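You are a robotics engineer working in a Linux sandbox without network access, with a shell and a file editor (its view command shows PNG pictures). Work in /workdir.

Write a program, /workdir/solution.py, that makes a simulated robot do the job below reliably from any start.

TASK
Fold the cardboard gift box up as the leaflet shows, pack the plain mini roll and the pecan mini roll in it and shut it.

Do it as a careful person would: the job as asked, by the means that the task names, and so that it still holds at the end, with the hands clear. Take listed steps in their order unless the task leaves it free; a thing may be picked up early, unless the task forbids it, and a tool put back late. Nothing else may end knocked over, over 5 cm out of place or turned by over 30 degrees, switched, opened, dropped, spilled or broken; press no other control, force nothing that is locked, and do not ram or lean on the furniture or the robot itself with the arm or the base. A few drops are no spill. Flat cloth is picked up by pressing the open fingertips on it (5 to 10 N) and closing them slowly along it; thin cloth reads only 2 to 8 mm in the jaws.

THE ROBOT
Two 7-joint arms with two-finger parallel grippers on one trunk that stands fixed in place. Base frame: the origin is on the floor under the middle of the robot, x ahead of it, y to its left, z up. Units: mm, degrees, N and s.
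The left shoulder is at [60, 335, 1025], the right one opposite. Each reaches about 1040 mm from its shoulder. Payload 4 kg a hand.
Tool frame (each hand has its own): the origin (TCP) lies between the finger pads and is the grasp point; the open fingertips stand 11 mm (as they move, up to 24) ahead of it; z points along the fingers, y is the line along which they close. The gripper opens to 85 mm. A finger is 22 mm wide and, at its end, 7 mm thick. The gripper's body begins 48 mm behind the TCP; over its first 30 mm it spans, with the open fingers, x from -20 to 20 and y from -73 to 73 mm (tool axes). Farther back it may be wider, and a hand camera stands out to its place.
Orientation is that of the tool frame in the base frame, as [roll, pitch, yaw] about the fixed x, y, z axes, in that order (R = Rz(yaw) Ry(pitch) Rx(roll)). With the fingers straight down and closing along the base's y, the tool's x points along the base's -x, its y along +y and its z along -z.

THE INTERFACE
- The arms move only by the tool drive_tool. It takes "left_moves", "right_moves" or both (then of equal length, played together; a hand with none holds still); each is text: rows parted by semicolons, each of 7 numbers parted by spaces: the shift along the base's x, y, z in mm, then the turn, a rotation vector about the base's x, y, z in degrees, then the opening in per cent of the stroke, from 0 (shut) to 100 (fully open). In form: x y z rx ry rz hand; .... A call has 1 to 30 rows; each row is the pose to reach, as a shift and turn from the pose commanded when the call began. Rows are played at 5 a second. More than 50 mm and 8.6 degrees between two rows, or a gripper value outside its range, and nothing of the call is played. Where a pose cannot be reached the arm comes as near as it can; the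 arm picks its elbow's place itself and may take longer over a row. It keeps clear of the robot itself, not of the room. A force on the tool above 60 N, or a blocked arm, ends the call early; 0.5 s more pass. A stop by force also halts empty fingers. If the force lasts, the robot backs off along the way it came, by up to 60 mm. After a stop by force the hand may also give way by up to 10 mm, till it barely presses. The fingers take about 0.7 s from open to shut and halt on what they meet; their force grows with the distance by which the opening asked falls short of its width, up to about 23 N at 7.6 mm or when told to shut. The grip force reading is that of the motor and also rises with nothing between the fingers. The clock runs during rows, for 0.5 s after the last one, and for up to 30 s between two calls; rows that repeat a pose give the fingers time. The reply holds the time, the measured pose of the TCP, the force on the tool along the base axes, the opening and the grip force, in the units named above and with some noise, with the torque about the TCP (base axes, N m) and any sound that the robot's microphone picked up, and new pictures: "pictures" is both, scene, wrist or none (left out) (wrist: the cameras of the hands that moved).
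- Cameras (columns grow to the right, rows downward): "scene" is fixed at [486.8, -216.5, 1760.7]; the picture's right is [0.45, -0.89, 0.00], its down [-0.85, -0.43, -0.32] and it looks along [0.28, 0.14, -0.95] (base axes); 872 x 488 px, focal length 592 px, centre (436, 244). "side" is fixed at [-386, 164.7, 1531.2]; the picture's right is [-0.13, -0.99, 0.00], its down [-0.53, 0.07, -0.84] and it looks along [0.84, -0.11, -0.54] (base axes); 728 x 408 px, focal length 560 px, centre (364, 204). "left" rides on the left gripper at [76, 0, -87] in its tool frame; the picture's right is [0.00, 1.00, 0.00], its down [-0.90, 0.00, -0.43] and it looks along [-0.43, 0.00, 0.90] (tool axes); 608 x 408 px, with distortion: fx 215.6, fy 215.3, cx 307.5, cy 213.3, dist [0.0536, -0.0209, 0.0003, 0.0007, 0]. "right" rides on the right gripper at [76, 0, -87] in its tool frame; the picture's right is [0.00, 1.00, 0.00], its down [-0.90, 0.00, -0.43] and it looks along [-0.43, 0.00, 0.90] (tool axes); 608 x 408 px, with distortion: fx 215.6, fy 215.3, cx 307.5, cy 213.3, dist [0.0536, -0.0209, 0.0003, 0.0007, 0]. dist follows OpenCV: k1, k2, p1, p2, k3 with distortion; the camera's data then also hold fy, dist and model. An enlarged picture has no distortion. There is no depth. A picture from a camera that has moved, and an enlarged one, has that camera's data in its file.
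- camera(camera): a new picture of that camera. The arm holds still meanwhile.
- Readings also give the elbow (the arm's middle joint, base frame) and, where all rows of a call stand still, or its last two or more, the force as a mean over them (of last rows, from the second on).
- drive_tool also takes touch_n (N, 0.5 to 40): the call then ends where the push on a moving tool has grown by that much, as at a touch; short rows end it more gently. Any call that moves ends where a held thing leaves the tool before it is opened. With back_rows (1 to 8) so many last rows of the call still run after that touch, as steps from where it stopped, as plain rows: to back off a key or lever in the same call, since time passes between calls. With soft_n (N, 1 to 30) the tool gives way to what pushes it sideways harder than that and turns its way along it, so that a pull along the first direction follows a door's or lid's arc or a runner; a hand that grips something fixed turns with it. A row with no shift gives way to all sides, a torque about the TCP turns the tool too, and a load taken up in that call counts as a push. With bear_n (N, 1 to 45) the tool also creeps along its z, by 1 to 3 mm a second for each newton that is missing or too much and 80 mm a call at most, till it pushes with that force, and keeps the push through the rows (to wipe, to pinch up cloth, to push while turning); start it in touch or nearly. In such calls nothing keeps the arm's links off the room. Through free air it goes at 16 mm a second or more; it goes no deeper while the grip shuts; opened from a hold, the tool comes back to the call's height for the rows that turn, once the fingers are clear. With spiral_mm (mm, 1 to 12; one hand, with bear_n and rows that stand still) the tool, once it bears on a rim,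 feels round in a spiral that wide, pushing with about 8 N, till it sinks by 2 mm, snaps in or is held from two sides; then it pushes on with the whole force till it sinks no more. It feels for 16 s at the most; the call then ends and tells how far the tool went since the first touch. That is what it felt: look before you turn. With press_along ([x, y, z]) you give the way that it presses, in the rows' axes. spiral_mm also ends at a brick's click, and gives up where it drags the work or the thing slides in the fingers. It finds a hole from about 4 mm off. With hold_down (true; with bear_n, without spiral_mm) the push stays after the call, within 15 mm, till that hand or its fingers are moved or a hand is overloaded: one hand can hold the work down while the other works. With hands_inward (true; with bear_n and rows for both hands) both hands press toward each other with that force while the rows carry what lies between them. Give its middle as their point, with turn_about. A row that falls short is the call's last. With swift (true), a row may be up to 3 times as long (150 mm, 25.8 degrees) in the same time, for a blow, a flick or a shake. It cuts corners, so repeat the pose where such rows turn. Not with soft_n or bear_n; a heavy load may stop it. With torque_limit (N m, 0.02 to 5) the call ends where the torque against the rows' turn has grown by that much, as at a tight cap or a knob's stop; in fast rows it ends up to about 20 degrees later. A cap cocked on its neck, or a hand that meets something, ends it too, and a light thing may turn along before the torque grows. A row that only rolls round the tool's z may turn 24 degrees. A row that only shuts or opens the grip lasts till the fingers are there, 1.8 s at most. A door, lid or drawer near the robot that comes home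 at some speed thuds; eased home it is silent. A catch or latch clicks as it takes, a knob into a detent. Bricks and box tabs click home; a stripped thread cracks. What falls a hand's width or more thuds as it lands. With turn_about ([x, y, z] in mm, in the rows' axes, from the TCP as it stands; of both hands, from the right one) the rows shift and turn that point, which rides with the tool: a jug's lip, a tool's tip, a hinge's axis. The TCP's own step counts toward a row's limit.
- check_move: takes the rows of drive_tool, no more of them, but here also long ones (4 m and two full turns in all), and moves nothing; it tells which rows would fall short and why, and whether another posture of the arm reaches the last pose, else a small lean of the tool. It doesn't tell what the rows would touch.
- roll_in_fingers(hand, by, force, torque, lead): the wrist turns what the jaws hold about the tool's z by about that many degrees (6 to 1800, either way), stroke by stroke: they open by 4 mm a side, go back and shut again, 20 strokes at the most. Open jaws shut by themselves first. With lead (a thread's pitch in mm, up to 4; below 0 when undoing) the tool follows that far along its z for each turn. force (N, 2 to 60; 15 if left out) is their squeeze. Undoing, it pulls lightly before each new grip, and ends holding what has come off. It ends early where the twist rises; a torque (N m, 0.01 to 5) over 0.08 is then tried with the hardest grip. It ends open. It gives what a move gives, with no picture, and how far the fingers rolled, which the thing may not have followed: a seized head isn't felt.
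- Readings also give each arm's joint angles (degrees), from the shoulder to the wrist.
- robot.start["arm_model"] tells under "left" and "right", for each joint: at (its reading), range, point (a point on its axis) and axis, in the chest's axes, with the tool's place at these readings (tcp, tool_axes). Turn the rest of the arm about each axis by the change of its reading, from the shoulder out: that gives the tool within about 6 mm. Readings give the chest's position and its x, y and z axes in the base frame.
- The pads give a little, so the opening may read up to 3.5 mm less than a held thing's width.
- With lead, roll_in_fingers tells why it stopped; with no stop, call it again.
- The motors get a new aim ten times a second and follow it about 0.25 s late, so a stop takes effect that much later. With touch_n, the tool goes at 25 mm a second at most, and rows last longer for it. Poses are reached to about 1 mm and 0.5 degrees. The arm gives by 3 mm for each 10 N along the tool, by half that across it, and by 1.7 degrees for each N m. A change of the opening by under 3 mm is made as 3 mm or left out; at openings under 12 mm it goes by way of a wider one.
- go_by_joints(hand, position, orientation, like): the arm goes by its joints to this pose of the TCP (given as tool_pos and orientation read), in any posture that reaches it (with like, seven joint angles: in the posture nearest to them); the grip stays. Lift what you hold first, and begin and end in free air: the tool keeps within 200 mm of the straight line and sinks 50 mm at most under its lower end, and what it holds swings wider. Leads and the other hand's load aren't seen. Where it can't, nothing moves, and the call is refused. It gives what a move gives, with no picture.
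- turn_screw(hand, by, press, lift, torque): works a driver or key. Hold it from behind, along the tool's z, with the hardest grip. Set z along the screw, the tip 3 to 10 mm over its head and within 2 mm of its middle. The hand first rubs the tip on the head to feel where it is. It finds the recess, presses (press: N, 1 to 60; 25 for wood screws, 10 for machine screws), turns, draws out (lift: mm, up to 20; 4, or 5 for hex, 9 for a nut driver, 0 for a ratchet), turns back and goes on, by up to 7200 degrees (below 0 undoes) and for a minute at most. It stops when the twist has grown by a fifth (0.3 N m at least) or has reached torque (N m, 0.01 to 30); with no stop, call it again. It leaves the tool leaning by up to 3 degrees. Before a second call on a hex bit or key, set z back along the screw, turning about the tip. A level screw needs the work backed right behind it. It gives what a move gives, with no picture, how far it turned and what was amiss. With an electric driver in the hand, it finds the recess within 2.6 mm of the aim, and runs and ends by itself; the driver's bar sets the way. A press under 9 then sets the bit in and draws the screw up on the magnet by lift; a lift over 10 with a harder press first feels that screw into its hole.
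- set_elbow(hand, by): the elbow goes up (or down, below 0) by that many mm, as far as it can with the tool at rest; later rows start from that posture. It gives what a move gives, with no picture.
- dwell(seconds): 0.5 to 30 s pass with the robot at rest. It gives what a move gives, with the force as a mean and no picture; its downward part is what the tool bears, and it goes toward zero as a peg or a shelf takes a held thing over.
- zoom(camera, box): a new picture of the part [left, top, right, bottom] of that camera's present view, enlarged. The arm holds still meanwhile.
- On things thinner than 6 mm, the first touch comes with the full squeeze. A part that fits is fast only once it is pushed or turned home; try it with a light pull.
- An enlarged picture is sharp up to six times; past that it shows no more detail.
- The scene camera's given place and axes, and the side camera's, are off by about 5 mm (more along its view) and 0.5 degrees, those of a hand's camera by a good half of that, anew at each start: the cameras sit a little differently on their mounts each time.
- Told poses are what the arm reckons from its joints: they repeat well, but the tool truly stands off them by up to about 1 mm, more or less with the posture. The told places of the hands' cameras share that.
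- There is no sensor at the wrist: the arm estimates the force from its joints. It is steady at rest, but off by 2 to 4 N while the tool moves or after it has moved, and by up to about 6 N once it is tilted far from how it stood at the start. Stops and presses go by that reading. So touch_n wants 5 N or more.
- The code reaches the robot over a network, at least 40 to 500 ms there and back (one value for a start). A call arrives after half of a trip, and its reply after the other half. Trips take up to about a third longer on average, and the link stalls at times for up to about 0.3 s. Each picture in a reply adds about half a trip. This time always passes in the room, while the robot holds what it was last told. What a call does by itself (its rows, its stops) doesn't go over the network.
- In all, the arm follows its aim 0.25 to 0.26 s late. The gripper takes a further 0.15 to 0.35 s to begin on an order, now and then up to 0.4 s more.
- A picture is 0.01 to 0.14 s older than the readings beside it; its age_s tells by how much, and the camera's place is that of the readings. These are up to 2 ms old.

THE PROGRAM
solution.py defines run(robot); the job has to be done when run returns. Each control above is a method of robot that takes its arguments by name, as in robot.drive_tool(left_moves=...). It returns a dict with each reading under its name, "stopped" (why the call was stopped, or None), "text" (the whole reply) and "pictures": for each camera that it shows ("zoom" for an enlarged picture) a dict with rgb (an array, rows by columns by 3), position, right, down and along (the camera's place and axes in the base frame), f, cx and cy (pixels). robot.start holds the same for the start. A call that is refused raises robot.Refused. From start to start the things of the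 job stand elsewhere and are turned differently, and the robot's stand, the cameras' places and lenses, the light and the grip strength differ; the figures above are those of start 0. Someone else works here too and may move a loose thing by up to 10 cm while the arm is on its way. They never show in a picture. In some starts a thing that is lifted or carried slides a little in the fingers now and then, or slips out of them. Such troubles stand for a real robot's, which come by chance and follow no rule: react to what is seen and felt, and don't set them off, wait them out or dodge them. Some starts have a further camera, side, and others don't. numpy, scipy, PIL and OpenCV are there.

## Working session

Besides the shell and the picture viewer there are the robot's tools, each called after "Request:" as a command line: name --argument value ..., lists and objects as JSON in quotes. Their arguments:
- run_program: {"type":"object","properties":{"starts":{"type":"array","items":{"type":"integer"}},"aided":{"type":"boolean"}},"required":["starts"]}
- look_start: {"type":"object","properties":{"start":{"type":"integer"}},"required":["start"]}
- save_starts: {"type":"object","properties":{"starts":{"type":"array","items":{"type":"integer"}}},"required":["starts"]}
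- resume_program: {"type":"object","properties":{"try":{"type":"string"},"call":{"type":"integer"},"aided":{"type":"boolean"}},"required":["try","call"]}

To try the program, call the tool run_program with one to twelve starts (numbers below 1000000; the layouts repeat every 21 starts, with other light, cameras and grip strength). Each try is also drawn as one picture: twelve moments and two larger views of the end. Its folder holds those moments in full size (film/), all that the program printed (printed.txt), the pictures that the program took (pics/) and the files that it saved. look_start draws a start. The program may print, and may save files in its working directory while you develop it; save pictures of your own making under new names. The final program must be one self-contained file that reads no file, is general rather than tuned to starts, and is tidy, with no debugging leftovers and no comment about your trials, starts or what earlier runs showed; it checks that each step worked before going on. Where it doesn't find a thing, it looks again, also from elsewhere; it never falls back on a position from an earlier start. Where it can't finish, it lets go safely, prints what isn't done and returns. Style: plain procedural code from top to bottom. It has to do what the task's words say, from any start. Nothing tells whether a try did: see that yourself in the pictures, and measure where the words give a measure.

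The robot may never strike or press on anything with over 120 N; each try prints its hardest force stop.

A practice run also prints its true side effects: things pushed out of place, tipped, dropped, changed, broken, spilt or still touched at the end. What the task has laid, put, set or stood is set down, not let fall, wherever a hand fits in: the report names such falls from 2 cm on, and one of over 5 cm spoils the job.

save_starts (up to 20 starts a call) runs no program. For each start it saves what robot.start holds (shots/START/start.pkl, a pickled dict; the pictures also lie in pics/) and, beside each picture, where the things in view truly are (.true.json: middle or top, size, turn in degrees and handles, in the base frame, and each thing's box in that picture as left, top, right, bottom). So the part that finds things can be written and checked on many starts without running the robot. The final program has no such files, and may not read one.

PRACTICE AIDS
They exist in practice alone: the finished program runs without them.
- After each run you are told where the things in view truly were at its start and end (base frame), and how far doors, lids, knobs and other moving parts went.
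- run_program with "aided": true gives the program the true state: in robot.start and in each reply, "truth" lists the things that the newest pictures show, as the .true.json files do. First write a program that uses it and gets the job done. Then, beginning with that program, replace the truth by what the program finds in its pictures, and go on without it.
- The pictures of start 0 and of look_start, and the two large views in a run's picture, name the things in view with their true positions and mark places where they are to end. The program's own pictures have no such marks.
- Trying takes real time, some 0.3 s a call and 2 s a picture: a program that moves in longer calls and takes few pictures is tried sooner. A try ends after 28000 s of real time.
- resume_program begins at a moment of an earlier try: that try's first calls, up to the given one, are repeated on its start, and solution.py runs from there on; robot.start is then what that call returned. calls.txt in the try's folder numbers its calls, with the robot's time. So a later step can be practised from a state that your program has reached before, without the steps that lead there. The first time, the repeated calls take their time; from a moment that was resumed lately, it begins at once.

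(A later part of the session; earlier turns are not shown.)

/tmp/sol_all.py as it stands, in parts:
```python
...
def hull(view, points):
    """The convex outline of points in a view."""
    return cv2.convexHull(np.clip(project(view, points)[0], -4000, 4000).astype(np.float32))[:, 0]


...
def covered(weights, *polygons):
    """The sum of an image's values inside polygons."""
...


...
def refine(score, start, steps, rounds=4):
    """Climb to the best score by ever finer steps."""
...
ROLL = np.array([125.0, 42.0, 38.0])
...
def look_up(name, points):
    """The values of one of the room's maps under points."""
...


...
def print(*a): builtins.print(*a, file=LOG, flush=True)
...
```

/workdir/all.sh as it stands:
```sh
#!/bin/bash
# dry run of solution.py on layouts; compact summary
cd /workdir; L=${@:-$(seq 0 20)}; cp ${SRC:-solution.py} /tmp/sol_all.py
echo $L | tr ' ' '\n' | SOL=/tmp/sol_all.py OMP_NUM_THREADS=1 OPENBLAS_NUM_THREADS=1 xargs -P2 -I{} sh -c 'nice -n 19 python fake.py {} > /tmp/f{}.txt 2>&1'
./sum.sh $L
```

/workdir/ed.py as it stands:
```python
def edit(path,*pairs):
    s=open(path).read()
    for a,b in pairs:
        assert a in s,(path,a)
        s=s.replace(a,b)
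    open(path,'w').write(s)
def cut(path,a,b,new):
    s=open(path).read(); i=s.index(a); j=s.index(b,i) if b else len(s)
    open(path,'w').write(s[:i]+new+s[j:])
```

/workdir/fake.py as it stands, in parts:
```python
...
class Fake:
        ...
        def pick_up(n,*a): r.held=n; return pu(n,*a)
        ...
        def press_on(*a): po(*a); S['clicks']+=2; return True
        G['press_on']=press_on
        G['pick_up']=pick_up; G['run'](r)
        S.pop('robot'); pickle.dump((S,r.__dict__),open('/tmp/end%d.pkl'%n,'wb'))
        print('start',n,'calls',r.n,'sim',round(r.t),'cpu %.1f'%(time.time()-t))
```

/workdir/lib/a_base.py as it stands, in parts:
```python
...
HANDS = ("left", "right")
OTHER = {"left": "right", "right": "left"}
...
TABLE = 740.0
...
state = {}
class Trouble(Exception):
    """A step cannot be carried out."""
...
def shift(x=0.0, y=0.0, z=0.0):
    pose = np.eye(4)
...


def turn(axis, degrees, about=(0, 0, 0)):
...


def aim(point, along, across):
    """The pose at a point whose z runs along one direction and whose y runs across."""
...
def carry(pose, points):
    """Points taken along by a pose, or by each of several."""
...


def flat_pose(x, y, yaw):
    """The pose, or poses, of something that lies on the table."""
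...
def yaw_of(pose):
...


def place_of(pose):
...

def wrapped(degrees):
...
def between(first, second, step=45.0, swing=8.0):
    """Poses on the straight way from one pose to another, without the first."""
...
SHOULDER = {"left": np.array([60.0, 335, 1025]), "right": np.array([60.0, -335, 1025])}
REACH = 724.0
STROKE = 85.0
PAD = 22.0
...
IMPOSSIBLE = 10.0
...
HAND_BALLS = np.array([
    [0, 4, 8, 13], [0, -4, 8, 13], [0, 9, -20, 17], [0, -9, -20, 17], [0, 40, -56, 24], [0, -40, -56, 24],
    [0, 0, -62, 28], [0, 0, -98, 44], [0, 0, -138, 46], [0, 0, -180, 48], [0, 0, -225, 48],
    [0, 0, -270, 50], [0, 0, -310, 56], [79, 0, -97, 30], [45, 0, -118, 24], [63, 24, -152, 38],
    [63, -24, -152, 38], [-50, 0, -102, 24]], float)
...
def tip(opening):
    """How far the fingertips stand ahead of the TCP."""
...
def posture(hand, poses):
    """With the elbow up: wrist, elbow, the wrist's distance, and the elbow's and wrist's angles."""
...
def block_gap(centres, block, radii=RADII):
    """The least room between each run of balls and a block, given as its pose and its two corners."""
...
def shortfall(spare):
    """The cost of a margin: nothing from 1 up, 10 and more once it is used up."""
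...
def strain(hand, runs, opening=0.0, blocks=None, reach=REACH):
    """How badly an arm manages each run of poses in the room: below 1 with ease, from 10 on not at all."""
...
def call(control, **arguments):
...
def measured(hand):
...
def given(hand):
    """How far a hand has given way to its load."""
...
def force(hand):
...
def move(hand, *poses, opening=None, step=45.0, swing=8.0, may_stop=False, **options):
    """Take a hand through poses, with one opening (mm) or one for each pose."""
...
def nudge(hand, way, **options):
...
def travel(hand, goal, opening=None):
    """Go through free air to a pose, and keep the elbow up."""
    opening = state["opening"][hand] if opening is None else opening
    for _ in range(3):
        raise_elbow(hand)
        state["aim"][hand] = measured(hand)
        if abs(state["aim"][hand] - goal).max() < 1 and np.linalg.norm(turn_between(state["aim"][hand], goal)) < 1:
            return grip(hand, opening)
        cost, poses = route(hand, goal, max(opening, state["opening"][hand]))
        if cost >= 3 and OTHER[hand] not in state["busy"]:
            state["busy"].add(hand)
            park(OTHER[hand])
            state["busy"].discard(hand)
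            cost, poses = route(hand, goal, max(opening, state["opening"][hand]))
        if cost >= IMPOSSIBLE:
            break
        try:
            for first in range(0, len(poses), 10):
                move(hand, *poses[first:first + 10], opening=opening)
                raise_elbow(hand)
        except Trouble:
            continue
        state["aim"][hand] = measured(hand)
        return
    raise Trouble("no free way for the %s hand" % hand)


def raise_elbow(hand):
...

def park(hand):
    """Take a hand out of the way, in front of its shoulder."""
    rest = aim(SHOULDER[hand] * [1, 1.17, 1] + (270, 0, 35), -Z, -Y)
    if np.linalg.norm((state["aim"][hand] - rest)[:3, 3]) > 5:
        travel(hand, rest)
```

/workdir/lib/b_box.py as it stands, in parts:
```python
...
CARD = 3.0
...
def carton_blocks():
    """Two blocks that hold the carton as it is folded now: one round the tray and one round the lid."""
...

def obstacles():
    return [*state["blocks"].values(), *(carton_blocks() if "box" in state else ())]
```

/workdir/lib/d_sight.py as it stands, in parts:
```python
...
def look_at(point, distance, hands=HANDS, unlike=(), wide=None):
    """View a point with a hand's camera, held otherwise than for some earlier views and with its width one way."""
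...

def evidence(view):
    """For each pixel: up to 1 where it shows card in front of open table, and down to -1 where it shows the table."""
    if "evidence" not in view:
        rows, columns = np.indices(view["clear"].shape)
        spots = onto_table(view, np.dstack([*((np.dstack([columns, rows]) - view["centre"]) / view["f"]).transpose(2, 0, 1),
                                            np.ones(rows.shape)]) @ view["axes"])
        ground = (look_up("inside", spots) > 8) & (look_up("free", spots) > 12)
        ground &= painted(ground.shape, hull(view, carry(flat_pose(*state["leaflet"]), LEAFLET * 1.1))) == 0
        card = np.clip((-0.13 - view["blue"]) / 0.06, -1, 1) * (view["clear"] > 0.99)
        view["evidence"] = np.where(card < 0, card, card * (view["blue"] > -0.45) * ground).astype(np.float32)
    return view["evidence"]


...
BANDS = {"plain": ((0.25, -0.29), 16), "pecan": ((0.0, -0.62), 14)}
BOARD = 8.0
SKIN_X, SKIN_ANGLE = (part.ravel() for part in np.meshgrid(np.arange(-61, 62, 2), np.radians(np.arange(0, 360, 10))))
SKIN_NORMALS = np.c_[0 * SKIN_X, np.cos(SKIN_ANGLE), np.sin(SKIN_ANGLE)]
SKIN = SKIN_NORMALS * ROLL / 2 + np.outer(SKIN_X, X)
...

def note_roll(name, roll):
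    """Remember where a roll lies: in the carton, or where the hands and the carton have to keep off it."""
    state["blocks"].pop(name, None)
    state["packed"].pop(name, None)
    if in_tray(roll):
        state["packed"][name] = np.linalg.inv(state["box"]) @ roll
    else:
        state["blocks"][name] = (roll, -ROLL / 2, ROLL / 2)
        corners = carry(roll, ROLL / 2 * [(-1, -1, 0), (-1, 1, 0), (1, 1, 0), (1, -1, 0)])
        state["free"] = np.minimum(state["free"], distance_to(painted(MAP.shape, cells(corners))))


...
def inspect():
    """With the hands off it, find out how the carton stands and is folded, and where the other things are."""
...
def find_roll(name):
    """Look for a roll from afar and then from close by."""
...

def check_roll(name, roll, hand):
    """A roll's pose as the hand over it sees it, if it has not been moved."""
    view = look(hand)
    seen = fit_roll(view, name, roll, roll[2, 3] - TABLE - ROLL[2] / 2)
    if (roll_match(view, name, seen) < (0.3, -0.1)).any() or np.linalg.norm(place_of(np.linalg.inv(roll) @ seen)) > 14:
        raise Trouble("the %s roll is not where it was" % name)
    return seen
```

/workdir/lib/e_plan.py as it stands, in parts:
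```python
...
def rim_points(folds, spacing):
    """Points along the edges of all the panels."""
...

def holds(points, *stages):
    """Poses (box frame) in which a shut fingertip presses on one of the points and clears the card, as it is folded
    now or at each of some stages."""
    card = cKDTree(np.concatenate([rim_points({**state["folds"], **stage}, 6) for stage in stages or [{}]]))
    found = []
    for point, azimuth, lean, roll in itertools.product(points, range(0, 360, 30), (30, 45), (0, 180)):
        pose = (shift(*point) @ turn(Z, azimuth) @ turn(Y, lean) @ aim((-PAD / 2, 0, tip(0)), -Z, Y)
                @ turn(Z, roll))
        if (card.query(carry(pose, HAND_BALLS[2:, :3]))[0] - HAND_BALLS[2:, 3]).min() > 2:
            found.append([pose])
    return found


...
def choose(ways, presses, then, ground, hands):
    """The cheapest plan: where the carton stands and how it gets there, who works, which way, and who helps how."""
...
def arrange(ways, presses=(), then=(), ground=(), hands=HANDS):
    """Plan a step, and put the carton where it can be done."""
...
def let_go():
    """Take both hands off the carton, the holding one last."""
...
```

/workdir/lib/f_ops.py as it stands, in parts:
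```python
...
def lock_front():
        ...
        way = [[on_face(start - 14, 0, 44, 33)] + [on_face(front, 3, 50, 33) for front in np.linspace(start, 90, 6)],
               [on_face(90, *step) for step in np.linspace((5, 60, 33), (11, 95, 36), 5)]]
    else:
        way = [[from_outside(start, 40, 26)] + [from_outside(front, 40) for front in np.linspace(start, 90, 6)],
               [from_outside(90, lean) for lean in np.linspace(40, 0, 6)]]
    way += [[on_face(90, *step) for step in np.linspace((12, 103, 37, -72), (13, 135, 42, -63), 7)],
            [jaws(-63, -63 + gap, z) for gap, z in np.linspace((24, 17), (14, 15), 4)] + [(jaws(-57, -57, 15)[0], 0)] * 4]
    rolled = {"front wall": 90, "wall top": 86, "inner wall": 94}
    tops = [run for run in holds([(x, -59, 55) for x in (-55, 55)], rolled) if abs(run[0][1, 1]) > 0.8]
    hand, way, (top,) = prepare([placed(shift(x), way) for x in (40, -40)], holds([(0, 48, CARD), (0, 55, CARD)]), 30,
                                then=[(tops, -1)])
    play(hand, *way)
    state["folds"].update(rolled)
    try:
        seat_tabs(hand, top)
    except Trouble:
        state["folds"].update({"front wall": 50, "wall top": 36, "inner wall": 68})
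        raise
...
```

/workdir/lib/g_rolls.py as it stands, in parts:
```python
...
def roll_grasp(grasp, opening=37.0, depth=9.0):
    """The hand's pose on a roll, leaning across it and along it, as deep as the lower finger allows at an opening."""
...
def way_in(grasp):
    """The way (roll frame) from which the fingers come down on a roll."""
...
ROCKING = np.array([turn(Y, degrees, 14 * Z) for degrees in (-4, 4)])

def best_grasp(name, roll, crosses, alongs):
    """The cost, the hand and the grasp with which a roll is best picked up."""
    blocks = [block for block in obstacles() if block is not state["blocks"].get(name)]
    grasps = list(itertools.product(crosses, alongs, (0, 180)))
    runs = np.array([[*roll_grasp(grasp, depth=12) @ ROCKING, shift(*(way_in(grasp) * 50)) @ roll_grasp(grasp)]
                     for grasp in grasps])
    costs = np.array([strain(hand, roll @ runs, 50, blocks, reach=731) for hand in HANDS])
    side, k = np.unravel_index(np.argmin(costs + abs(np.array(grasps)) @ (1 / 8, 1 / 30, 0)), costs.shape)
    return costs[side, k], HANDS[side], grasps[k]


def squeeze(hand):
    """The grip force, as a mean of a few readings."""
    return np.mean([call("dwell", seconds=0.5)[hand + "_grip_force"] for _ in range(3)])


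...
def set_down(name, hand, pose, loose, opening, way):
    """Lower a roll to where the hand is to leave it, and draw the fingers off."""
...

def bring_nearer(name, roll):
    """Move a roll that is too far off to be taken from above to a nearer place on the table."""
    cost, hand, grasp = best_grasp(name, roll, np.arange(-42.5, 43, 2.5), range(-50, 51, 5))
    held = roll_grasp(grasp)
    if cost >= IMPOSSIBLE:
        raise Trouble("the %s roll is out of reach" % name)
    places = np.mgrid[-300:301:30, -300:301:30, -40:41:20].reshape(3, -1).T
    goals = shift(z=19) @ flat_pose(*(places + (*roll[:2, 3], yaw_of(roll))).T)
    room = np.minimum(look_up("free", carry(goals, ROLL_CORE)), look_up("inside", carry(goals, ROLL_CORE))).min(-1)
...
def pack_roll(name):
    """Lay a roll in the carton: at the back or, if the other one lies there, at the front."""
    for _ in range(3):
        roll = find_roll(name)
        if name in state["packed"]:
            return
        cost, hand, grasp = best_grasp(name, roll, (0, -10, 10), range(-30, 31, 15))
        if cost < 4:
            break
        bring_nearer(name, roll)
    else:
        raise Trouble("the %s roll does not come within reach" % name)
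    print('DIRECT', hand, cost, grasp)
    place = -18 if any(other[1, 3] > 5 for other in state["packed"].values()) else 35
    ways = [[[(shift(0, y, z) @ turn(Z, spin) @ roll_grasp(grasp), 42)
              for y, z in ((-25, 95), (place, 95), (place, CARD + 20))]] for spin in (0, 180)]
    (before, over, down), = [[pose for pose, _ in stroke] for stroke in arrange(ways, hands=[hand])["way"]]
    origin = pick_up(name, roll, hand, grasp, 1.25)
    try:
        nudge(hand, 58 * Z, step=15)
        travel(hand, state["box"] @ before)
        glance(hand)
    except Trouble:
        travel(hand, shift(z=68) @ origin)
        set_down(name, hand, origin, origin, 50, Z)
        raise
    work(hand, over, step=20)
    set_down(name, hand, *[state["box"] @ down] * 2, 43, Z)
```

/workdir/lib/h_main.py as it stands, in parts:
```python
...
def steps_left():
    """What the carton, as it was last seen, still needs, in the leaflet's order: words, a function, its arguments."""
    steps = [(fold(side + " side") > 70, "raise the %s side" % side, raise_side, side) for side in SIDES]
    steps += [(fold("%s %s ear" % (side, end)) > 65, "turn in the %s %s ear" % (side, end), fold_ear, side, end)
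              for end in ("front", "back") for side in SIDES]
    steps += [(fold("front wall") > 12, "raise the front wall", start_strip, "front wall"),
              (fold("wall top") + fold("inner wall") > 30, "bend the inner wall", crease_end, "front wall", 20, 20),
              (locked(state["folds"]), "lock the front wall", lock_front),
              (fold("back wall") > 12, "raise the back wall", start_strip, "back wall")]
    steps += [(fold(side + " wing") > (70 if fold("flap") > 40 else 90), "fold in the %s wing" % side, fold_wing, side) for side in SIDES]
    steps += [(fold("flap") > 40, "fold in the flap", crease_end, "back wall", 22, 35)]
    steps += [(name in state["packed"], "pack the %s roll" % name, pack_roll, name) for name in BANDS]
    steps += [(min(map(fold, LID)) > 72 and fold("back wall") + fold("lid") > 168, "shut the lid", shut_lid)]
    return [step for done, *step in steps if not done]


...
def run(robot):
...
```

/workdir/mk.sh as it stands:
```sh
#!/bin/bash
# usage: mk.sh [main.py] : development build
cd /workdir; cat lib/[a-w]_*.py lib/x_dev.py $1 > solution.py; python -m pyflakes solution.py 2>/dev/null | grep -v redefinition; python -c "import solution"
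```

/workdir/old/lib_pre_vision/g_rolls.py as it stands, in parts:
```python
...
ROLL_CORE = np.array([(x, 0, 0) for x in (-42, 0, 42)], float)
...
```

```bash
cd /workdir && cp -r lib old/lib_093 && python - <<'E'
from ed import *
# joint-limit recovery
edit('lib/a_base.py',
('''        except Trouble:
            continue
        state["aim"][hand] = measured(hand)
        return
''','''        except Trouble:
            if "at its end" in state["reply"]["text"]:
                unwind(hand)
            continue
        state["aim"][hand] = measured(hand)
        return
'''),
('''def park(hand):
    """Take a hand out of the way, in front of its shoulder."""
    rest = aim(SHOULDER[hand] * [1, 1.17, 1] + (270, 0, 35), -Z, -Y)
    if np.linalg.norm((state["aim"][hand] - rest)[:3, 3]) > 5:
        travel(hand, rest)
''','''def unwind(hand):
    """Free an arm whose joints have run to an end, by taking it to its resting posture."""
    with suppress(state["robot"].Refused):
        call("go_by_joints", hand=hand, position=REST[hand][:3, 3].tolist(), orientation=[180, 0, 0], like=REST_JOINTS)


def park(hand):
    """Take a hand out of the way."""
    if np.linalg.norm((state["aim"][hand] - REST[hand])[:3, 3]) > 5:
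        travel(hand, REST[hand])
'''),
('''REACH = 724.0
''','''REST = {hand: aim(SHOULDER[hand] * [1, 1.17, 1] + (270, 0, 35), -Z, -Y) for hand in HANDS}
REST_JOINTS = [0, -4, 0, 108, 0, 76, 12]
REACH = 724.0
'''))
edit('lib/e_plan.py',
('''def holds(points, *stages):
    """Poses (box frame) in which a shut fingertip presses on one of the points and clears the card, as it is folded
    now or at each of some stages."""
    card = cKDTree(np.concatenate([rim_points({**state["folds"], **stage}, 6) for stage in stages or [{}]]))
    found = []
    for point, azimuth, lean, roll in itertools.product(points, range(0, 360, 30), (30, 45), (0, 180)):
        pose = (shift(*point) @ turn(Z, azimuth) @ turn(Y, lean) @ aim((-PAD / 2, 0, tip(0)), -Z, Y)
                @ turn(Z, roll))
        if (card.query(carry(pose, HAND_BALLS[2:, :3]))[0] - HAND_BALLS[2:, 3]).min() > 2:
            found.append([pose])
    return found
''','''def fingertip(point, azimuth, lean, roll):
    """The pose in which the shut fingers rest on a point with their lower edge, and lean towards an azimuth."""
    edge = PAD / 2 if roll % 180 == 0 else 7
    return shift(*point) @ turn(Z, azimuth) @ turn(Y, lean) @ aim((-edge, 0, tip(0)), -Z, Y) @ turn(Z, roll)


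def holds(points, *stages, azimuths=range(0, 360, 30), rolls=(0, 180)):
    """Poses (box frame) in which a shut fingertip presses on one of the points and clears the card, as it is folded
    now or at each of some stages."""
    card = cKDTree(np.concatenate([rim_points({**state["folds"], **stage}, 6) for stage in stages or [{}]]))
    poses = [fingertip(*choice) for choice in itertools.product(points, azimuths, (30, 45), rolls)]
    return [[pose] for pose in poses if (card.query(carry(pose, HAND_BALLS[2:, :3]))[0] - HAND_BALLS[2:, 3]).min() > 2]
'''))
edit('lib/f_ops.py',
('''    tops = [run for run in holds([(x, -59, 55) for x in (-55, 55)], rolled) if abs(run[0][1, 1]) > 0.8]
''','''    tops = holds([(x, -57, 55) for x in (-55, 55)], rolled, azimuths=(0, 25, 155, 180, 205, 335), rolls=(90, 270))
'''))
edit('lib/d_sight.py',
('''        card = np.clip((-0.13 - view["blue"]) / 0.06, -1, 1) * (view["clear"] > 0.99)
        view["evidence"] = np.where(card < 0, card, card * (view["blue"] > -0.45) * ground).astype(np.float32)
''','''        card = not_table(view)
        view["evidence"] = np.where(card < 0, card, card * (view["blue"] > -0.45) * ground)
'''),
('''def evidence(view):
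''','''def not_table(view):
    """For each pixel: down to -1 where it shows the table, and up to 1 where it shows something else."""
    return (np.clip((-0.13 - view["blue"]) / 0.06, -1, 1) * (view["clear"] > 0.99)).astype(np.float32)


def evidence(view):
'''),
('''def check_roll(name, roll, hand):''','''def find_board(*guesses):
    """The pose of the serving board, near one of some guesses."""
    views = []
    for _ in range(3):
        views.append(look_at(np.mean(guesses, 0)[:3, 3], 320, unlike=views[-1:], wide=guesses[0][:3, 0]))
        weights = not_table(views[-1])

        def shape(place):
            return hull(views[-1], carry(flat_pose(*place), BOARD_TOP))

        area, place = max((refine(lambda place: covered(weights, shape(place)), place_of(guess), (24, 24, 8), 5)
                           for guess in guesses), key=lambda fit: fit[0])
        if area > 0.7 * cv2.contourArea(shape(place)):
            return flat_pose(*place)
    raise Trouble("the serving board is not to be found")


def check_roll(name, roll, hand):'''),
('''BOARD = 8.0
''','''BOARD = 8.0
BOARD_TOP = np.array([(x, y, BOARD) for x in range(-160, 161, 40) for y in (-35, 35)])
'''))
cut('lib/g_rolls.py','def best_grasp','def squeeze','''def grasps(name, roll, crosses, alongs):
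    """The ways in which a roll can be picked up, best first: the cost, the hand and the grasp."""
    choices = list(itertools.product(crosses, alongs, (0, 180)))
    runs = np.array([[*roll_grasp(grasp, depth=12) @ ROCKING, shift(*(way_in(grasp) * 50)) @ roll_grasp(grasp)]
                     for grasp in choices])
    return sorted((cost + abs(grasp[0]) / 8 + abs(grasp[1]) / 30, hand, grasp) for hand in HANDS
                  for cost, grasp in zip(strain(hand, roll @ runs, 50, obstacles(*name), 731), choices) if cost < IMPOSSIBLE)


''')
cut('lib/g_rolls.py','def bring_nearer','    origin = pick_up','''def bring_nearer(name, roll, hand, grasp):
    """Move a roll that is too far off to be taken from above to a nearer place on the table."""
    held, blocks = roll_grasp(grasp), obstacles(name)
    places = np.mgrid[-300:301:30, -300:301:30, -40:41:20].reshape(3, -1).T
    goals = shift(z=19) @ flat_pose(*(places + (*roll[:2, 3], yaw_of(roll))).T)
    room = np.minimum(look_up("free", carry(goals, ROLL_CORE)), look_up("inside", carry(goals, ROLL_CORE))).min(-1)
    costs = np.linalg.norm(places / (200, 200, 60), axis=1) + shortfall((room - 30) / 40)
    best = (IMPOSSIBLE, None)
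    for k in np.argsort(costs):
        if costs[k] > best[0] - 0.3:
            break
        way = np.array(between(roll, goals[k], 25)) @ shift(z=10)
        cost = costs[k] + strain(hand, np.r_[way[len(way) // 2:], [goals[k]]] @ held, 50, blocks, reach=731)
        cost += shortfall((min(block_gap(carry(way, ROLL_CORE), block, 21) for block in blocks) - 10) / 20)
        if cost < best[0]:
            best = min(best, (cost + ease([name], goals[k], [0], (-15, 0, 15)), goals[k]), key=lambda entry: entry[0])
    if best[1] is None:
        raise Trouble("there is no nearer place for the %s roll" % name)
    print('NEARER', hand, roll[:2,3], yaw_of(roll), '->', best[0], best[1][:2,3], yaw_of(best[1]), grasp)
    pick_up(name, roll, hand, grasp, 0.8)
    pose = best[1] @ held
    move(hand, shift(z=max(10, (state["aim"][hand] - pose)[2, 3])) @ pose, step=14, swing=4)
    set_down(name, hand, pose, best[1] @ roll_grasp(grasp, 46), 46, best[1][:3, :3] @ way_in(grasp))
    note_roll(name, best[1])


def board_drag(board, way):
    """The cost, the hand and its pose with which a fingertip, set down clear of the rolls, slides the board some way."""
    path = carry(np.array(between(board, shift(*way) @ board, 25)), BOARD_TOP).reshape(-1, 1, 1, 3)
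    fresh = block_gap(path, (board, BOARD_TOP[0], BOARD_TOP[-1]), 0) > 45
    room = min(look_up("free", path[fresh]).min(initial=99), look_up("inside", path).min() + 15,
               *[block_gap(path, block, 15).min() for block in carton_blocks()])
    poses = board @ np.array([fingertip((x, 10 * side, BOARD), 90 * side + aside, lean, roll)
                              for x, side, aside, lean, roll in itertools.product(
                                  range(-12, 13, 4), (-1, 1), (0, -15, 15), (30, 45, 55), (0, 180))])
    fingers = carry(poses, [(x, 0, z) for x in (-PAD / 2, PAD / 2) for z in (tip(0), 5, -15)])[:, None]
    costs = shortfall((room - 5) / 25) + sum(shortfall((block_gap(fingers, state["blocks"][name], 0) - 10) / 10)
                                             for name in BANDS if name in state["blocks"])
    runs = np.array([shift(*(part * way + rise * Z)) for part in (0, 0.5, 1) for rise in (0, 50)]) @ poses[:, None]
    costs = np.array([costs + strain(hand, runs, 0, obstacles(*BANDS)) for hand in HANDS])
    side, k = np.unravel_index(costs.argmin(), costs.shape)
    return costs[side, k], HANDS[side], poses[k]


def drag_board(board, way):
    cost, hand, pose = board_drag(board, way)
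    print('BOARD', place_of(board), way, cost, hand, np.linalg.inv(board) @ pose[:, 3], pose[:3, 2])
    if cost >= IMPOSSIBLE:
        raise Trouble("the serving board cannot be moved")
    park(OTHER[hand])
    travel(hand, shift(z=50) @ pose, 0)
    state["busy"].add(hand)
    f0 = force(hand)
    move(hand, shift(z=-6) @ pose, step=10)
    print('   pressed', force(hand) - f0, given(hand))
    state["board"] = shift(*way) @ board
    nudge(hand, way, step=8)
    print('   dragged', force(hand) - f0, given(hand))
    nudge(hand, 56 * Z, step=15)


def draw_board(roll):
    """Draw the board nearer with the rolls on it. Tells whether there is room for that."""
    board = find_board(*[roll @ shift(x) for x in (-80, 80)])
    riders = [state["blocks"][name][0] for name in BANDS if name in state["blocks"] and on_board(state["blocks"][name][0])]
    best = (IMPOSSIBLE * len(riders), None)
    for way in sorted(np.mgrid[-270:-29:30, -180:181:45, :1].reshape(3, -1).T, key=np.linalg.norm):
        cost = np.linalg.norm(way) / 300
        cost += sum(ease(BANDS, shift(*way) @ rider, range(-20, 21, 10), range(-45, 46, 15)) for rider in riders)
        if cost < best[0]:
            drag = board_drag(board, way)[0]
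            if drag < IMPOSSIBLE and cost + drag < best[0]:
                best = (cost + drag, way)
    if best[1] is not None:
        state.setdefault("board's place", board)
        drag_board(board, best[1])
        inspect()
    return best[1] is not None


def return_board():
    """Slide the board back to where it stood."""
    for _ in range(3):
        board = find_board(state["board"], state["board's place"])
        way = (state["board's place"] - board)[:3, 3]
        print('   board off by', way, wrapped(yaw_of(board) - yaw_of(state["board's place"])))
        if np.linalg.norm(way) < 15:
            del state["board"]
            return
        drag_board(board, way)
        let_go()


def ways_into_tray(grasp):
    """Ways to lay a roll in the carton: at the back or, if the other one lies there, at the front."""
    place = -18 if any(other[1, 3] > 5 for other in state["packed"].values()) else 35
    return [[[(shift(0, y, z) @ turn(Z, spin) @ roll_grasp(grasp), 42)
              for y, z in ((-25, 95), (place, 95), (place, CARD + 20))]] for spin in (0, 180)]


def direct_grasp(name, roll):
    """The hand and the grasp, or None, with which a roll is best taken from where it lies into the carton."""
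    best = (np.inf, None)
    for cost, hand, grasp in grasps([name], roll, (0, -10, 10), range(-30, 31, 15)):
        if cost < min(5, best[0] - 1):
            with suppress(Trouble):
                best = min(best, (cost + choose(ways_into_tray(grasp), (), (), [], [hand])["cost"], (hand, grasp)))
    return best[1]


def pack_roll(name):
    """Get a roll within easy reach, and lay it in the carton."""
    for _ in range(4):
        roll = find_roll(name)
        if name in state["packed"]:
            return
        direct = direct_grasp(name, roll)
        if direct:
            break
        far = grasps([name], roll, np.arange(-35, 36, 2.5), range(-50, 51, 5))
        if on_board(roll) and (not far or abs(far[0][2][0]) > 20) and draw_board(roll):
            continue
        if not far:
            raise Trouble("the %s roll is out of reach" % name)
        bring_nearer(name, roll, *far[0][1:])
    else:
        raise Trouble("the %s roll does not come within reach" % name)
    hand, grasp = direct
    print('DIRECT', hand, grasp)
    before, over, down = [pose for pose, _ in arrange(ways_into_tray(grasp), hands=[hand])["way"][0]]
''')
edit('lib/g_rolls.py',
('def grasps(name, roll, crosses, alongs):\n    """The ways in which a roll can be picked up, best first: the cost, the hand and the grasp."""',
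 'def grasps(names, roll, crosses, alongs):\n    """The ways to pick up a roll, with some rolls not counted as obstacles, best first: cost, hand and grasp."""'),
('obstacles(*name), 731)','obstacles(*names), 731)'),
('def squeeze(hand):','''def ease(*arguments):
    """The cost of the best of those ways."""
    return min([IMPOSSIBLE] + [cost for cost, _, _ in grasps(*arguments)])


def squeeze(hand):'''))
edit('lib/b_box.py',
('''def obstacles():
    return [*state["blocks"].values(), *(carton_blocks() if "box" in state else ())]''',
'''def obstacles(*besides):
    blocks = [block for name, block in state["blocks"].items() if name not in besides]
    return blocks + (carton_blocks() if "box" in state else [])'''))
edit('lib/d_sight.py',
('''def note_roll(name, roll):''','''def on_board(roll):
    return roll[2, 3] > TABLE + ROLL[2] / 2 + BOARD - 1


def note_roll(name, roll):'''))
edit('lib/h_main.py',
('''"shut the lid", shut_lid)]
''','''"shut the lid", shut_lid),
              ("board" not in state, "put the serving board back", return_board)]
'''))
# fake: the board follows a drag
edit('fake.py',
("        G['press_on']=press_on\n","""        G['press_on']=press_on
        db=G['drag_board']
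        def drag_board(b,way):
            db(b,way); M=G['shift'](*way); r.board=M@r.board
            for k in r.R:
                if r.R[k][2,3]>766 and k not in S['packed']: r.R[k]=M@r.R[k]
        G['drag_board']=drag_board
"""))
E
./mk.sh && time ./all.sh 16 19 0 6; for n in 16 0 6 19; do echo == $n; grep -E "BOARD|NEARER|DIRECT|board|Could|Giving|Error|line" /tmp/f$n.txt | cut -c1-200; done
```

```text
16 slides 7 worst 3.4 calls 547 sim 1143 cpu 111.6 
19 slides 11 worst 5.1 calls 582 sim 1193 cpu 135.6 
0 slides 4 worst 2.8 calls 520 sim 1073 cpu 92.3 
6 slides 5 worst 2.7 calls 541 sim 1096 cpu 88.2 
== 16
BOARD [985.3 -57.1  84.5] [-180  -45    0] 4.339013584904504 right [ 0.  23.6 30.9  1. ] [ 0.8 -0.1 -0.6]
DIRECT right (-10, 0, 0)
DIRECT right (-10, -30, 0)
== put the serving board back
   board off by [180.   43.5   0. ] 0.5
BOARD [ 805.3 -100.6   85. ] [180.   43.5   0. ] 1.2716399253348072 right [-12.   23.6  30.9   1. ] [ 0.8 -0.1 -0.6]
   board off by [0. 0. 0.] 0.5
== 0
BOARD [ 962.  -162.9   70.5] [-150  -45    0] 4.057393234066556 right [ 0.  19.4 33.   1. ] [ 0.7 -0.2 -0.7]
DIRECT right (-10, -15, 180)
DIRECT right (-10, 0, 0)
== put the serving board back
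   board off by [150.  45.   0.] -0.5
BOARD [ 812.  -207.9   70. ] [150.  45.   0.] 1.1918001614047768 right [-12.   23.6  30.9   1. ] [ 0.8 -0.3 -0.6]
   board off by [0. 0. 0.] -0.5
== 6
BOARD [ 900.5 -111.3   85. ] [-150    0    0] 1.0445499354829622 right [-0.  19.4 33.   1. ] [ 0.7 -0.1 -0.7]
DIRECT right (0, 0, 0)
DIRECT right (0, -30, 0)
== put the serving board back
   board off by [150.   0.   0.] 0.0
BOARD [ 750.5 -111.3   85. ] [150.   0.   0.] 0.0 right [-9.6 19.1 33.   1. ] [ 0.7 -0.2 -0.7]
   board off by [0. 0. 0.] 0.0
== 19
DIRECT right (0, -30, 180)
DIRECT left (0, 15, 0)
real	3m44.745s
user	6m47.818s
sys	0m15.480s
```

```bash
cd /workdir && sed -i 's|^    side, k = np.unravel_index(costs.argmin(), costs.shape)|    side, k = np.unravel_index(costs.argmin(), costs.shape); state["dbg"]=(room, look_up("free", path[fresh]).min(initial=99), path[fresh][look_up("free", path[fresh]).argmin()] if fresh.any() else 0)|; s|^    print(.BOARD., place_of(board), way, cost, hand,|    print("BOARD", state["dbg"], place_of(board), way, cost, hand,|' lib/g_rolls.py && ./mk.sh && ./all.sh 16 0; grep -h BOARD /tmp/f16.txt /tmp/f0.txt | cut -c1-200
```

```text
16 slides 7 worst 3.4 calls 547 sim 1143 cpu 112.5 
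0 slides 4 worst 2.8 calls 520 sim 1073 cpu 99.9 
BOARD (np.float32(20.0), np.float32(58.937996), array([[[ 890.2, -224.3,  748. ]]])) [985.3 -57.1  84.5] [-180  -45    0] 4.339013584904504 right [ 0.  23.6 30.9  1. ] [ 0.8 -0.1 -0.6]
BOARD (np.float32(40.0), np.float32(40.0), array([[[899.1,  66.6, 748. ]]])) [ 805.3 -100.6   85. ] [180.   43.5   0. ] 1.2716399253348072 right [-12.   23.6  30.9   1. ] [ 0.8 -0.1 -0.6]
BOARD (np.float32(39.984497), np.float32(53.937996), array([[[ 838. , -245.9,  748. ]]])) [ 962.  -162.9   70.5] [-150  -45    0] 4.057393234066556 right [ 0.  19.4 33.   1. ] [ 0.7 -0.2 -0.7]
BOARD (np.float32(43.937996), np.float32(43.937996), array([[[919.5, -19.9, 748. ]]])) [ 812.  -207.9   70. ] [150.  45.   0.] 1.1918001614047768 right [-12.   23.6  30.9   1. ] [ 0.8 -0.3 -0.6]
```

```bash
cd /workdir && python - <<'E'
from ed import *
edit('lib/g_rolls.py',('; state["dbg"]=(room, look_up("free", path[fresh]).min(initial=99), path[fresh][look_up("free", path[fresh]).argmin()] if fresh.any() else 0)',''),('state["dbg"], ',''),('(30, 45, 55), (0, 180))','(30, 40, 45, 50, 55), (0, 180))'))
E
./mk.sh
```

```text
(no output)
```

Request:
run_program --starts '[58,79,63,69,61,46,70,47,50,53,56,57]' --aided true

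```text
start 58: the program ran to its end; ended at 1289 s after 652 calls; force stops 0; side effects: none; picture: runs/094_start58/film.png
truly, at the start (base frame, mm): cardboard gift box middle [578.0, 219.0, 741.0], turned -132.0 degrees; plain mini roll middle [978.0, -135.0, 767.0], turned 85.0 degrees; cardboard gift box inside top [579.0, 217.0, 743.0], turned -132.0 degrees; pecan mini roll middle [992.0, 24.0, 767.0], turned 85.0 degrees; cardboard gift box front wall middle [514.0, 276.0, 741.0], turned to -0.0 degrees (shut 90.0, open 0.0); cardboard gift box wall top middle [493.0, 295.0, 741.0], turned to -0.0 degrees (shut 90.0, open 0.0); cardboard gift box inner wall middle [473.0, 313.0, 741.0], turned to -0.0 degrees (shut 90.0, open 0.0); cardboard gift box right front ear middle [440.0, 197.0, 741.0], turned to -0.0 degrees (shut 90.0, open 0.0); cardboard gift box left front ear middle [586.0, 358.0, 741.0], turned to -0.0 degrees (shut 90.0, open 0.0); cardboard gift box right side middle [505.0, 138.0, 741.0], turned to 0.0 degrees (shut 90.0, open 0.0); cardboard gift box left side middle [651.0, 299.0, 741.0], turned to 0.0 degrees (shut 90.0, open 0.0); cardboard gift box back wall middle [642.0, 161.0, 741.0], turned to -0.0 degrees (shut 90.0, open 0.0); cardboard gift box right back ear middle [569.0, 81.0, 741.0], turned to 0.0 degrees (shut 90.0, open 0.0); cardboard gift box left back ear middle [714.0, 241.0, 741.0], turned to 0.0 degrees (shut 90.0, open 0.0); leaflet middle [809.0, 365.0, 873.0], turned -43.0 degrees; cardboard gift box lid middle [702.0, 106.0, 741.0], turned to -0.0 degrees (shut 90.0, open 0.0)
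truly, at the end (base frame, mm): cardboard gift box middle [651.0, 24.0, 741.0], turned 150.0 degrees; plain mini roll middle [978.0, -135.0, 767.0], turned 85.0 degrees; cardboard gift box inside top [650.0, 23.0, 743.0], turned 150.0 degrees; pecan mini roll middle [992.0, 24.0, 767.0], turned 85.0 degrees; cardboard gift box lid flap middle [558.0, -134.0, 865.0], turned to 58.6 degrees (shut 90.0, open 0.0)
truly, parts that move: cardboard gift box front wall turns from 90 (shut) to 0 (open) degrees: -0 at the start, -0.1 to 90.6 on the way, 89.4 at the end; cardboard gift box wall top turns from 90 (shut) to 0 (open) degrees: -0 at the start, -0.6 to 93.8 on the way, 92.4 at the end; cardboard gift box inner wall turns from 90 (shut) to 0 (open) degrees: -0 at the start, -0.9 to 126 on the way, 86.8 at the end; cardboard gift box right front ear turns from 90 (shut) to 0 (open) degrees: -0 at the start, -28.7 to 150.6 on the way, 89.6 at the end; cardboard gift box left front ear turns from 90 (shut) to 0 (open) degrees: -0 at the start, -26 to 149.9 on the way, 89.6 at the end; cardboard gift box right side turns from 90 (shut) to 0 (open) degrees: 0 at the start, 0 to 147 on the way, 89.6 at the end; cardboard gift box left side turns from 90 (shut) to 0 (open) degrees: 0 at the start, 0 to 145.6 on the way, 89.6 at the end; cardboard gift box back wall turns from 90 (shut) to 0 (open) degrees: -0 at the start, -1.7 to 88.4 on the way, 39.4 at the end

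start 79: the program ran to its end; ended at 1475 s after 825 calls; force stops 0; side effects: none; picture: runs/094_start79/film.png
truly, at the start (base frame, mm): cardboard gift box middle [578.0, 219.0, 741.0], turned -132.0 degrees; plain mini roll middle [978.0, -135.0, 767.0], turned 85.0 degrees; cardboard gift box inside top [579.0, 217.0, 743.0], turned -132.0 degrees; pecan mini roll middle [992.0, 24.0, 767.0], turned 85.0 degrees; cardboard gift box inner wall middle [473.0, 313.0, 741.0], turned to -0.0 degrees (shut 90.0, open 0.0); cardboard gift box wall top middle [493.0, 295.0, 741.0], turned to -0.0 degrees (shut 90.0, open 0.0); cardboard gift box front wall middle [514.0, 276.0, 741.0], turned to -0.0 degrees (shut 90.0, open 0.0); cardboard gift box right front ear middle [440.0, 197.0, 741.0], turned to -0.0 degrees (shut 90.0, open 0.0); cardboard gift box left front ear middle [586.0, 358.0, 741.0], turned to -0.0 degrees (shut 90.0, open 0.0); cardboard gift box right side middle [505.0, 138.0, 741.0], turned to 0.0 degrees (shut 90.0, open 0.0); cardboard gift box left side middle [651.0, 299.0, 741.0], turned to 0.0 degrees (shut 90.0, open 0.0); cardboard gift box back wall middle [642.0, 161.0, 741.0], turned to -0.0 degrees (shut 90.0, open 0.0); cardboard gift box right back ear middle [569.0, 81.0, 741.0], turned to 0.0 degrees (shut 90.0, open 0.0); cardboard gift box left back ear middle [714.0, 241.0, 741.0], turned to 0.0 degrees (shut 90.0, open 0.0); cardboard gift box right lid wing middle [639.0, 32.0, 741.0], turned to 0.0 degrees (shut 90.0, open 0.0); leaflet middle [809.0, 365.0, 873.0], turned -43.0 degrees
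truly, at the end (base frame, mm): cardboard gift box middle [574.0, 48.0, 741.0], turned 150.0 degrees; plain mini roll middle [551.0, 20.0, 762.0], turned 150.0 degrees; cardboard gift box inside top [574.0, 46.0, 743.0], turned 150.0 degrees; pecan mini roll middle [584.0, 65.0, 762.0], turned 149.0 degrees
truly, parts that move: cardboard gift box inner wall turns from 90 (shut) to 0 (open) degrees: -0 at the start, -1 to 126.9 on the way, 85.8 at the end; cardboard gift box wall top turns from 90 (shut) to 0 (open) degrees: -0 at the start, -0.5 to 95.1 on the way, 93.4 at the end; cardboard gift box front wall turns from 90 (shut) to 0 (open) degrees: -0 at the start, -0.8 to 90.6 on the way, 89.4 at the end; cardboard gift box right front ear turns from 90 (shut) to 0 (open) degrees: -0 at the start, -32.9 to 150.5 on the way, 89.6 at the end; cardboard gift box left front ear turns from 90 (shut) to 0 (open) degrees: -0 at the start, -27.9 to 150.3 on the way, 89.6 at the end; cardboard gift box right side turns from 90 (shut) to 0 (open) degrees: 0 at the start, 0 to 148 on the way, 89.8 at the end; cardboard gift box left side turns from 90 (shut) to 0 (open) degrees: 0 at the start, 0 to 146.7 on the way, 89.8 at the end; cardboard gift box back wall turns from 90 (shut) to 0 (open) degrees: -0 at the start, -0.9 to 90 on the way, 87.7 at the end

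start 63: the program ran to its end; ended at 1367 s after 714 calls; force stops 0; side effects: none; picture: runs/094_start63/film.png
truly, at the start (base frame, mm): cardboard gift box middle [561.0, 26.0, 741.0], turned 12.0 degrees; plain mini roll middle [990.0, -88.0, 767.0], turned -110.0 degrees; cardboard gift box inside top [560.0, 28.0, 743.0], turned 12.0 degrees; pecan mini roll middle [934.0, -237.0, 767.0], turned -110.0 degrees; cardboard gift box left lid wing middle [431.0, 173.0, 741.0], turned to 0.0 degrees (shut 90.0, open 0.0); cardboard gift box left back ear middle [437.0, 88.0, 741.0], turned to 0.0 degrees (shut 90.0, open 0.0); cardboard gift box lid middle [527.0, 190.0, 741.0], turned to -0.0 degrees (shut 90.0, open 0.0); cardboard gift box left front ear middle [472.0, -81.0, 741.0], turned to -0.0 degrees (shut 90.0, open 0.0); cardboard gift box inner wall middle [589.0, -112.0, 741.0], turned to -0.0 degrees (shut 90.0, open 0.0); cardboard gift box back wall middle [543.0, 111.0, 741.0], turned to -0.0 degrees (shut 90.0, open 0.0); cardboard gift box lid flap middle [512.0, 265.0, 741.0], turned to 0.0 degrees (shut 90.0, open 0.0); cardboard gift box wall top middle [584.0, -85.0, 741.0], turned to -0.0 degrees (shut 90.0, open 0.0); cardboard gift box left side middle [454.0, 4.0, 741.0], turned to 0.0 degrees (shut 90.0, open 0.0); cardboard gift box front wall middle [578.0, -58.0, 741.0], turned to -0.0 degrees (shut 90.0, open 0.0); cardboard gift box right lid wing middle [622.0, 213.0, 741.0], turned to 0.0 degrees (shut 90.0, open 0.0); cardboard gift box right back ear middle [650.0, 132.0, 741.0], turned to 0.0 degrees (shut 90.0, open 0.0)
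truly, at the end (base frame, mm): cardboard gift box middle [604.0, -4.0, 741.0], turned 137.0 degrees; plain mini roll middle [583.0, -33.0, 762.0], turned -43.0 degrees; cardboard gift box inside top [603.0, -5.0, 743.0], turned 137.0 degrees; pecan mini roll middle [620.0, 8.0, 762.0], turned -43.0 degrees
truly, parts that move: cardboard gift box left lid wing turns from 90 (shut) to 0 (open) degrees: 0 at the start, 0 to 172 on the way, 100.7 at the end; cardboard gift box left back ear turns from 90 (shut) to 0 (open) degrees: 0 at the start, -34.6 to 149.7 on the way, 89.4 at the end; cardboard gift box lid turns from 90 (shut) to 0 (open) degrees: -0 at the start, -0.3 to 95 on the way, 95 at the end; cardboard gift box left front ear turns from 90 (shut) to 0 (open) degrees: -0 at the start, -34.6 to 150.1 on the way, 89.6 at the end; cardboard gift box inner wall turns from 90 (shut) to 0 (open) degrees: -0 at the start, -0.2 to 126.5 on the way, 86.1 at the end; cardboard gift box back wall turns from 90 (shut) to 0 (open) degrees: -0 at the start, -1 to 90.2 on the way, 87.7 at the end; cardboard gift box lid flap turns from 90 (shut) to 0 (open) degrees: 0 at the start, -2.4 to 107.8 on the way, 84.6 at the end; cardboard gift box wall top turns from 90 (shut) to 0 (open) degrees: -0 at the start, -0.6 to 95.1 on the way, 93.1 at the end

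start 69: the program ran to its end; ended at 1528 s after 664 calls; force stops 0; side effects: none; picture: runs/094_start69/film.png
truly, at the start (base frame, mm): cardboard gift box middle [546.0, -10.0, 741.0], turned -107.0 degrees; plain mini roll middle [893.0, -191.0, 767.0], turned 85.0 degrees; cardboard gift box inside top [547.0, -10.0, 743.0], turned -107.0 degrees; pecan mini roll middle [907.0, -32.0, 767.0], turned 85.0 degrees; cardboard gift box left front ear middle [494.0, 120.0, 741.0], turned to -0.0 degrees (shut 90.0, open 0.0); cardboard gift box left side middle [578.0, 94.0, 741.0], turned to 0.0 degrees (shut 90.0, open 0.0); cardboard gift box right side middle [514.0, -114.0, 741.0], turned to 0.0 degrees (shut 90.0, open 0.0); cardboard gift box front wall middle [463.0, 16.0, 741.0], turned to -0.0 degrees (shut 90.0, open 0.0); cardboard gift box wall top middle [437.0, 24.0, 741.0], turned to -0.0 degrees (shut 90.0, open 0.0); cardboard gift box left back ear middle [660.0, 69.0, 741.0], turned to 0.0 degrees (shut 90.0, open 0.0); cardboard gift box right back ear middle [596.0, -139.0, 741.0], turned to 0.0 degrees (shut 90.0, open 0.0); cardboard gift box inner wall middle [410.0, 32.0, 741.0], turned to -0.0 degrees (shut 90.0, open 0.0); cardboard gift box right front ear middle [430.0, -88.0, 741.0], turned to -0.0 degrees (shut 90.0, open 0.0); cardboard gift box back wall middle [628.0, -35.0, 741.0], turned to -0.0 degrees (shut 90.0, open 0.0); cardboard gift box right lid wing middle [680.0, -153.0, 741.0], turned to 0.0 degrees (shut 90.0, open 0.0); leaflet middle [747.0, 342.0, 873.0], turned -29.0 degrees
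truly, at the end (base frame, mm): cardboard gift box middle [470.0, -2.0, 741.0], turned -59.0 degrees; plain mini roll middle [500.0, 17.0, 762.0], turned -59.0 degrees; cardboard gift box inside top [471.0, -2.0, 743.0], turned -59.0 degrees; pecan mini roll middle [455.0, -13.0, 762.0], turned 122.0 degrees; cardboard gift box right front ear middle [449.0, -80.0, 766.0], turned to 89.6 degrees (shut 90.0, open 0.0); cardboard gift box left side middle [426.0, 69.0, 766.0], turned to 89.7 degrees (shut 90.0, open 0.0)
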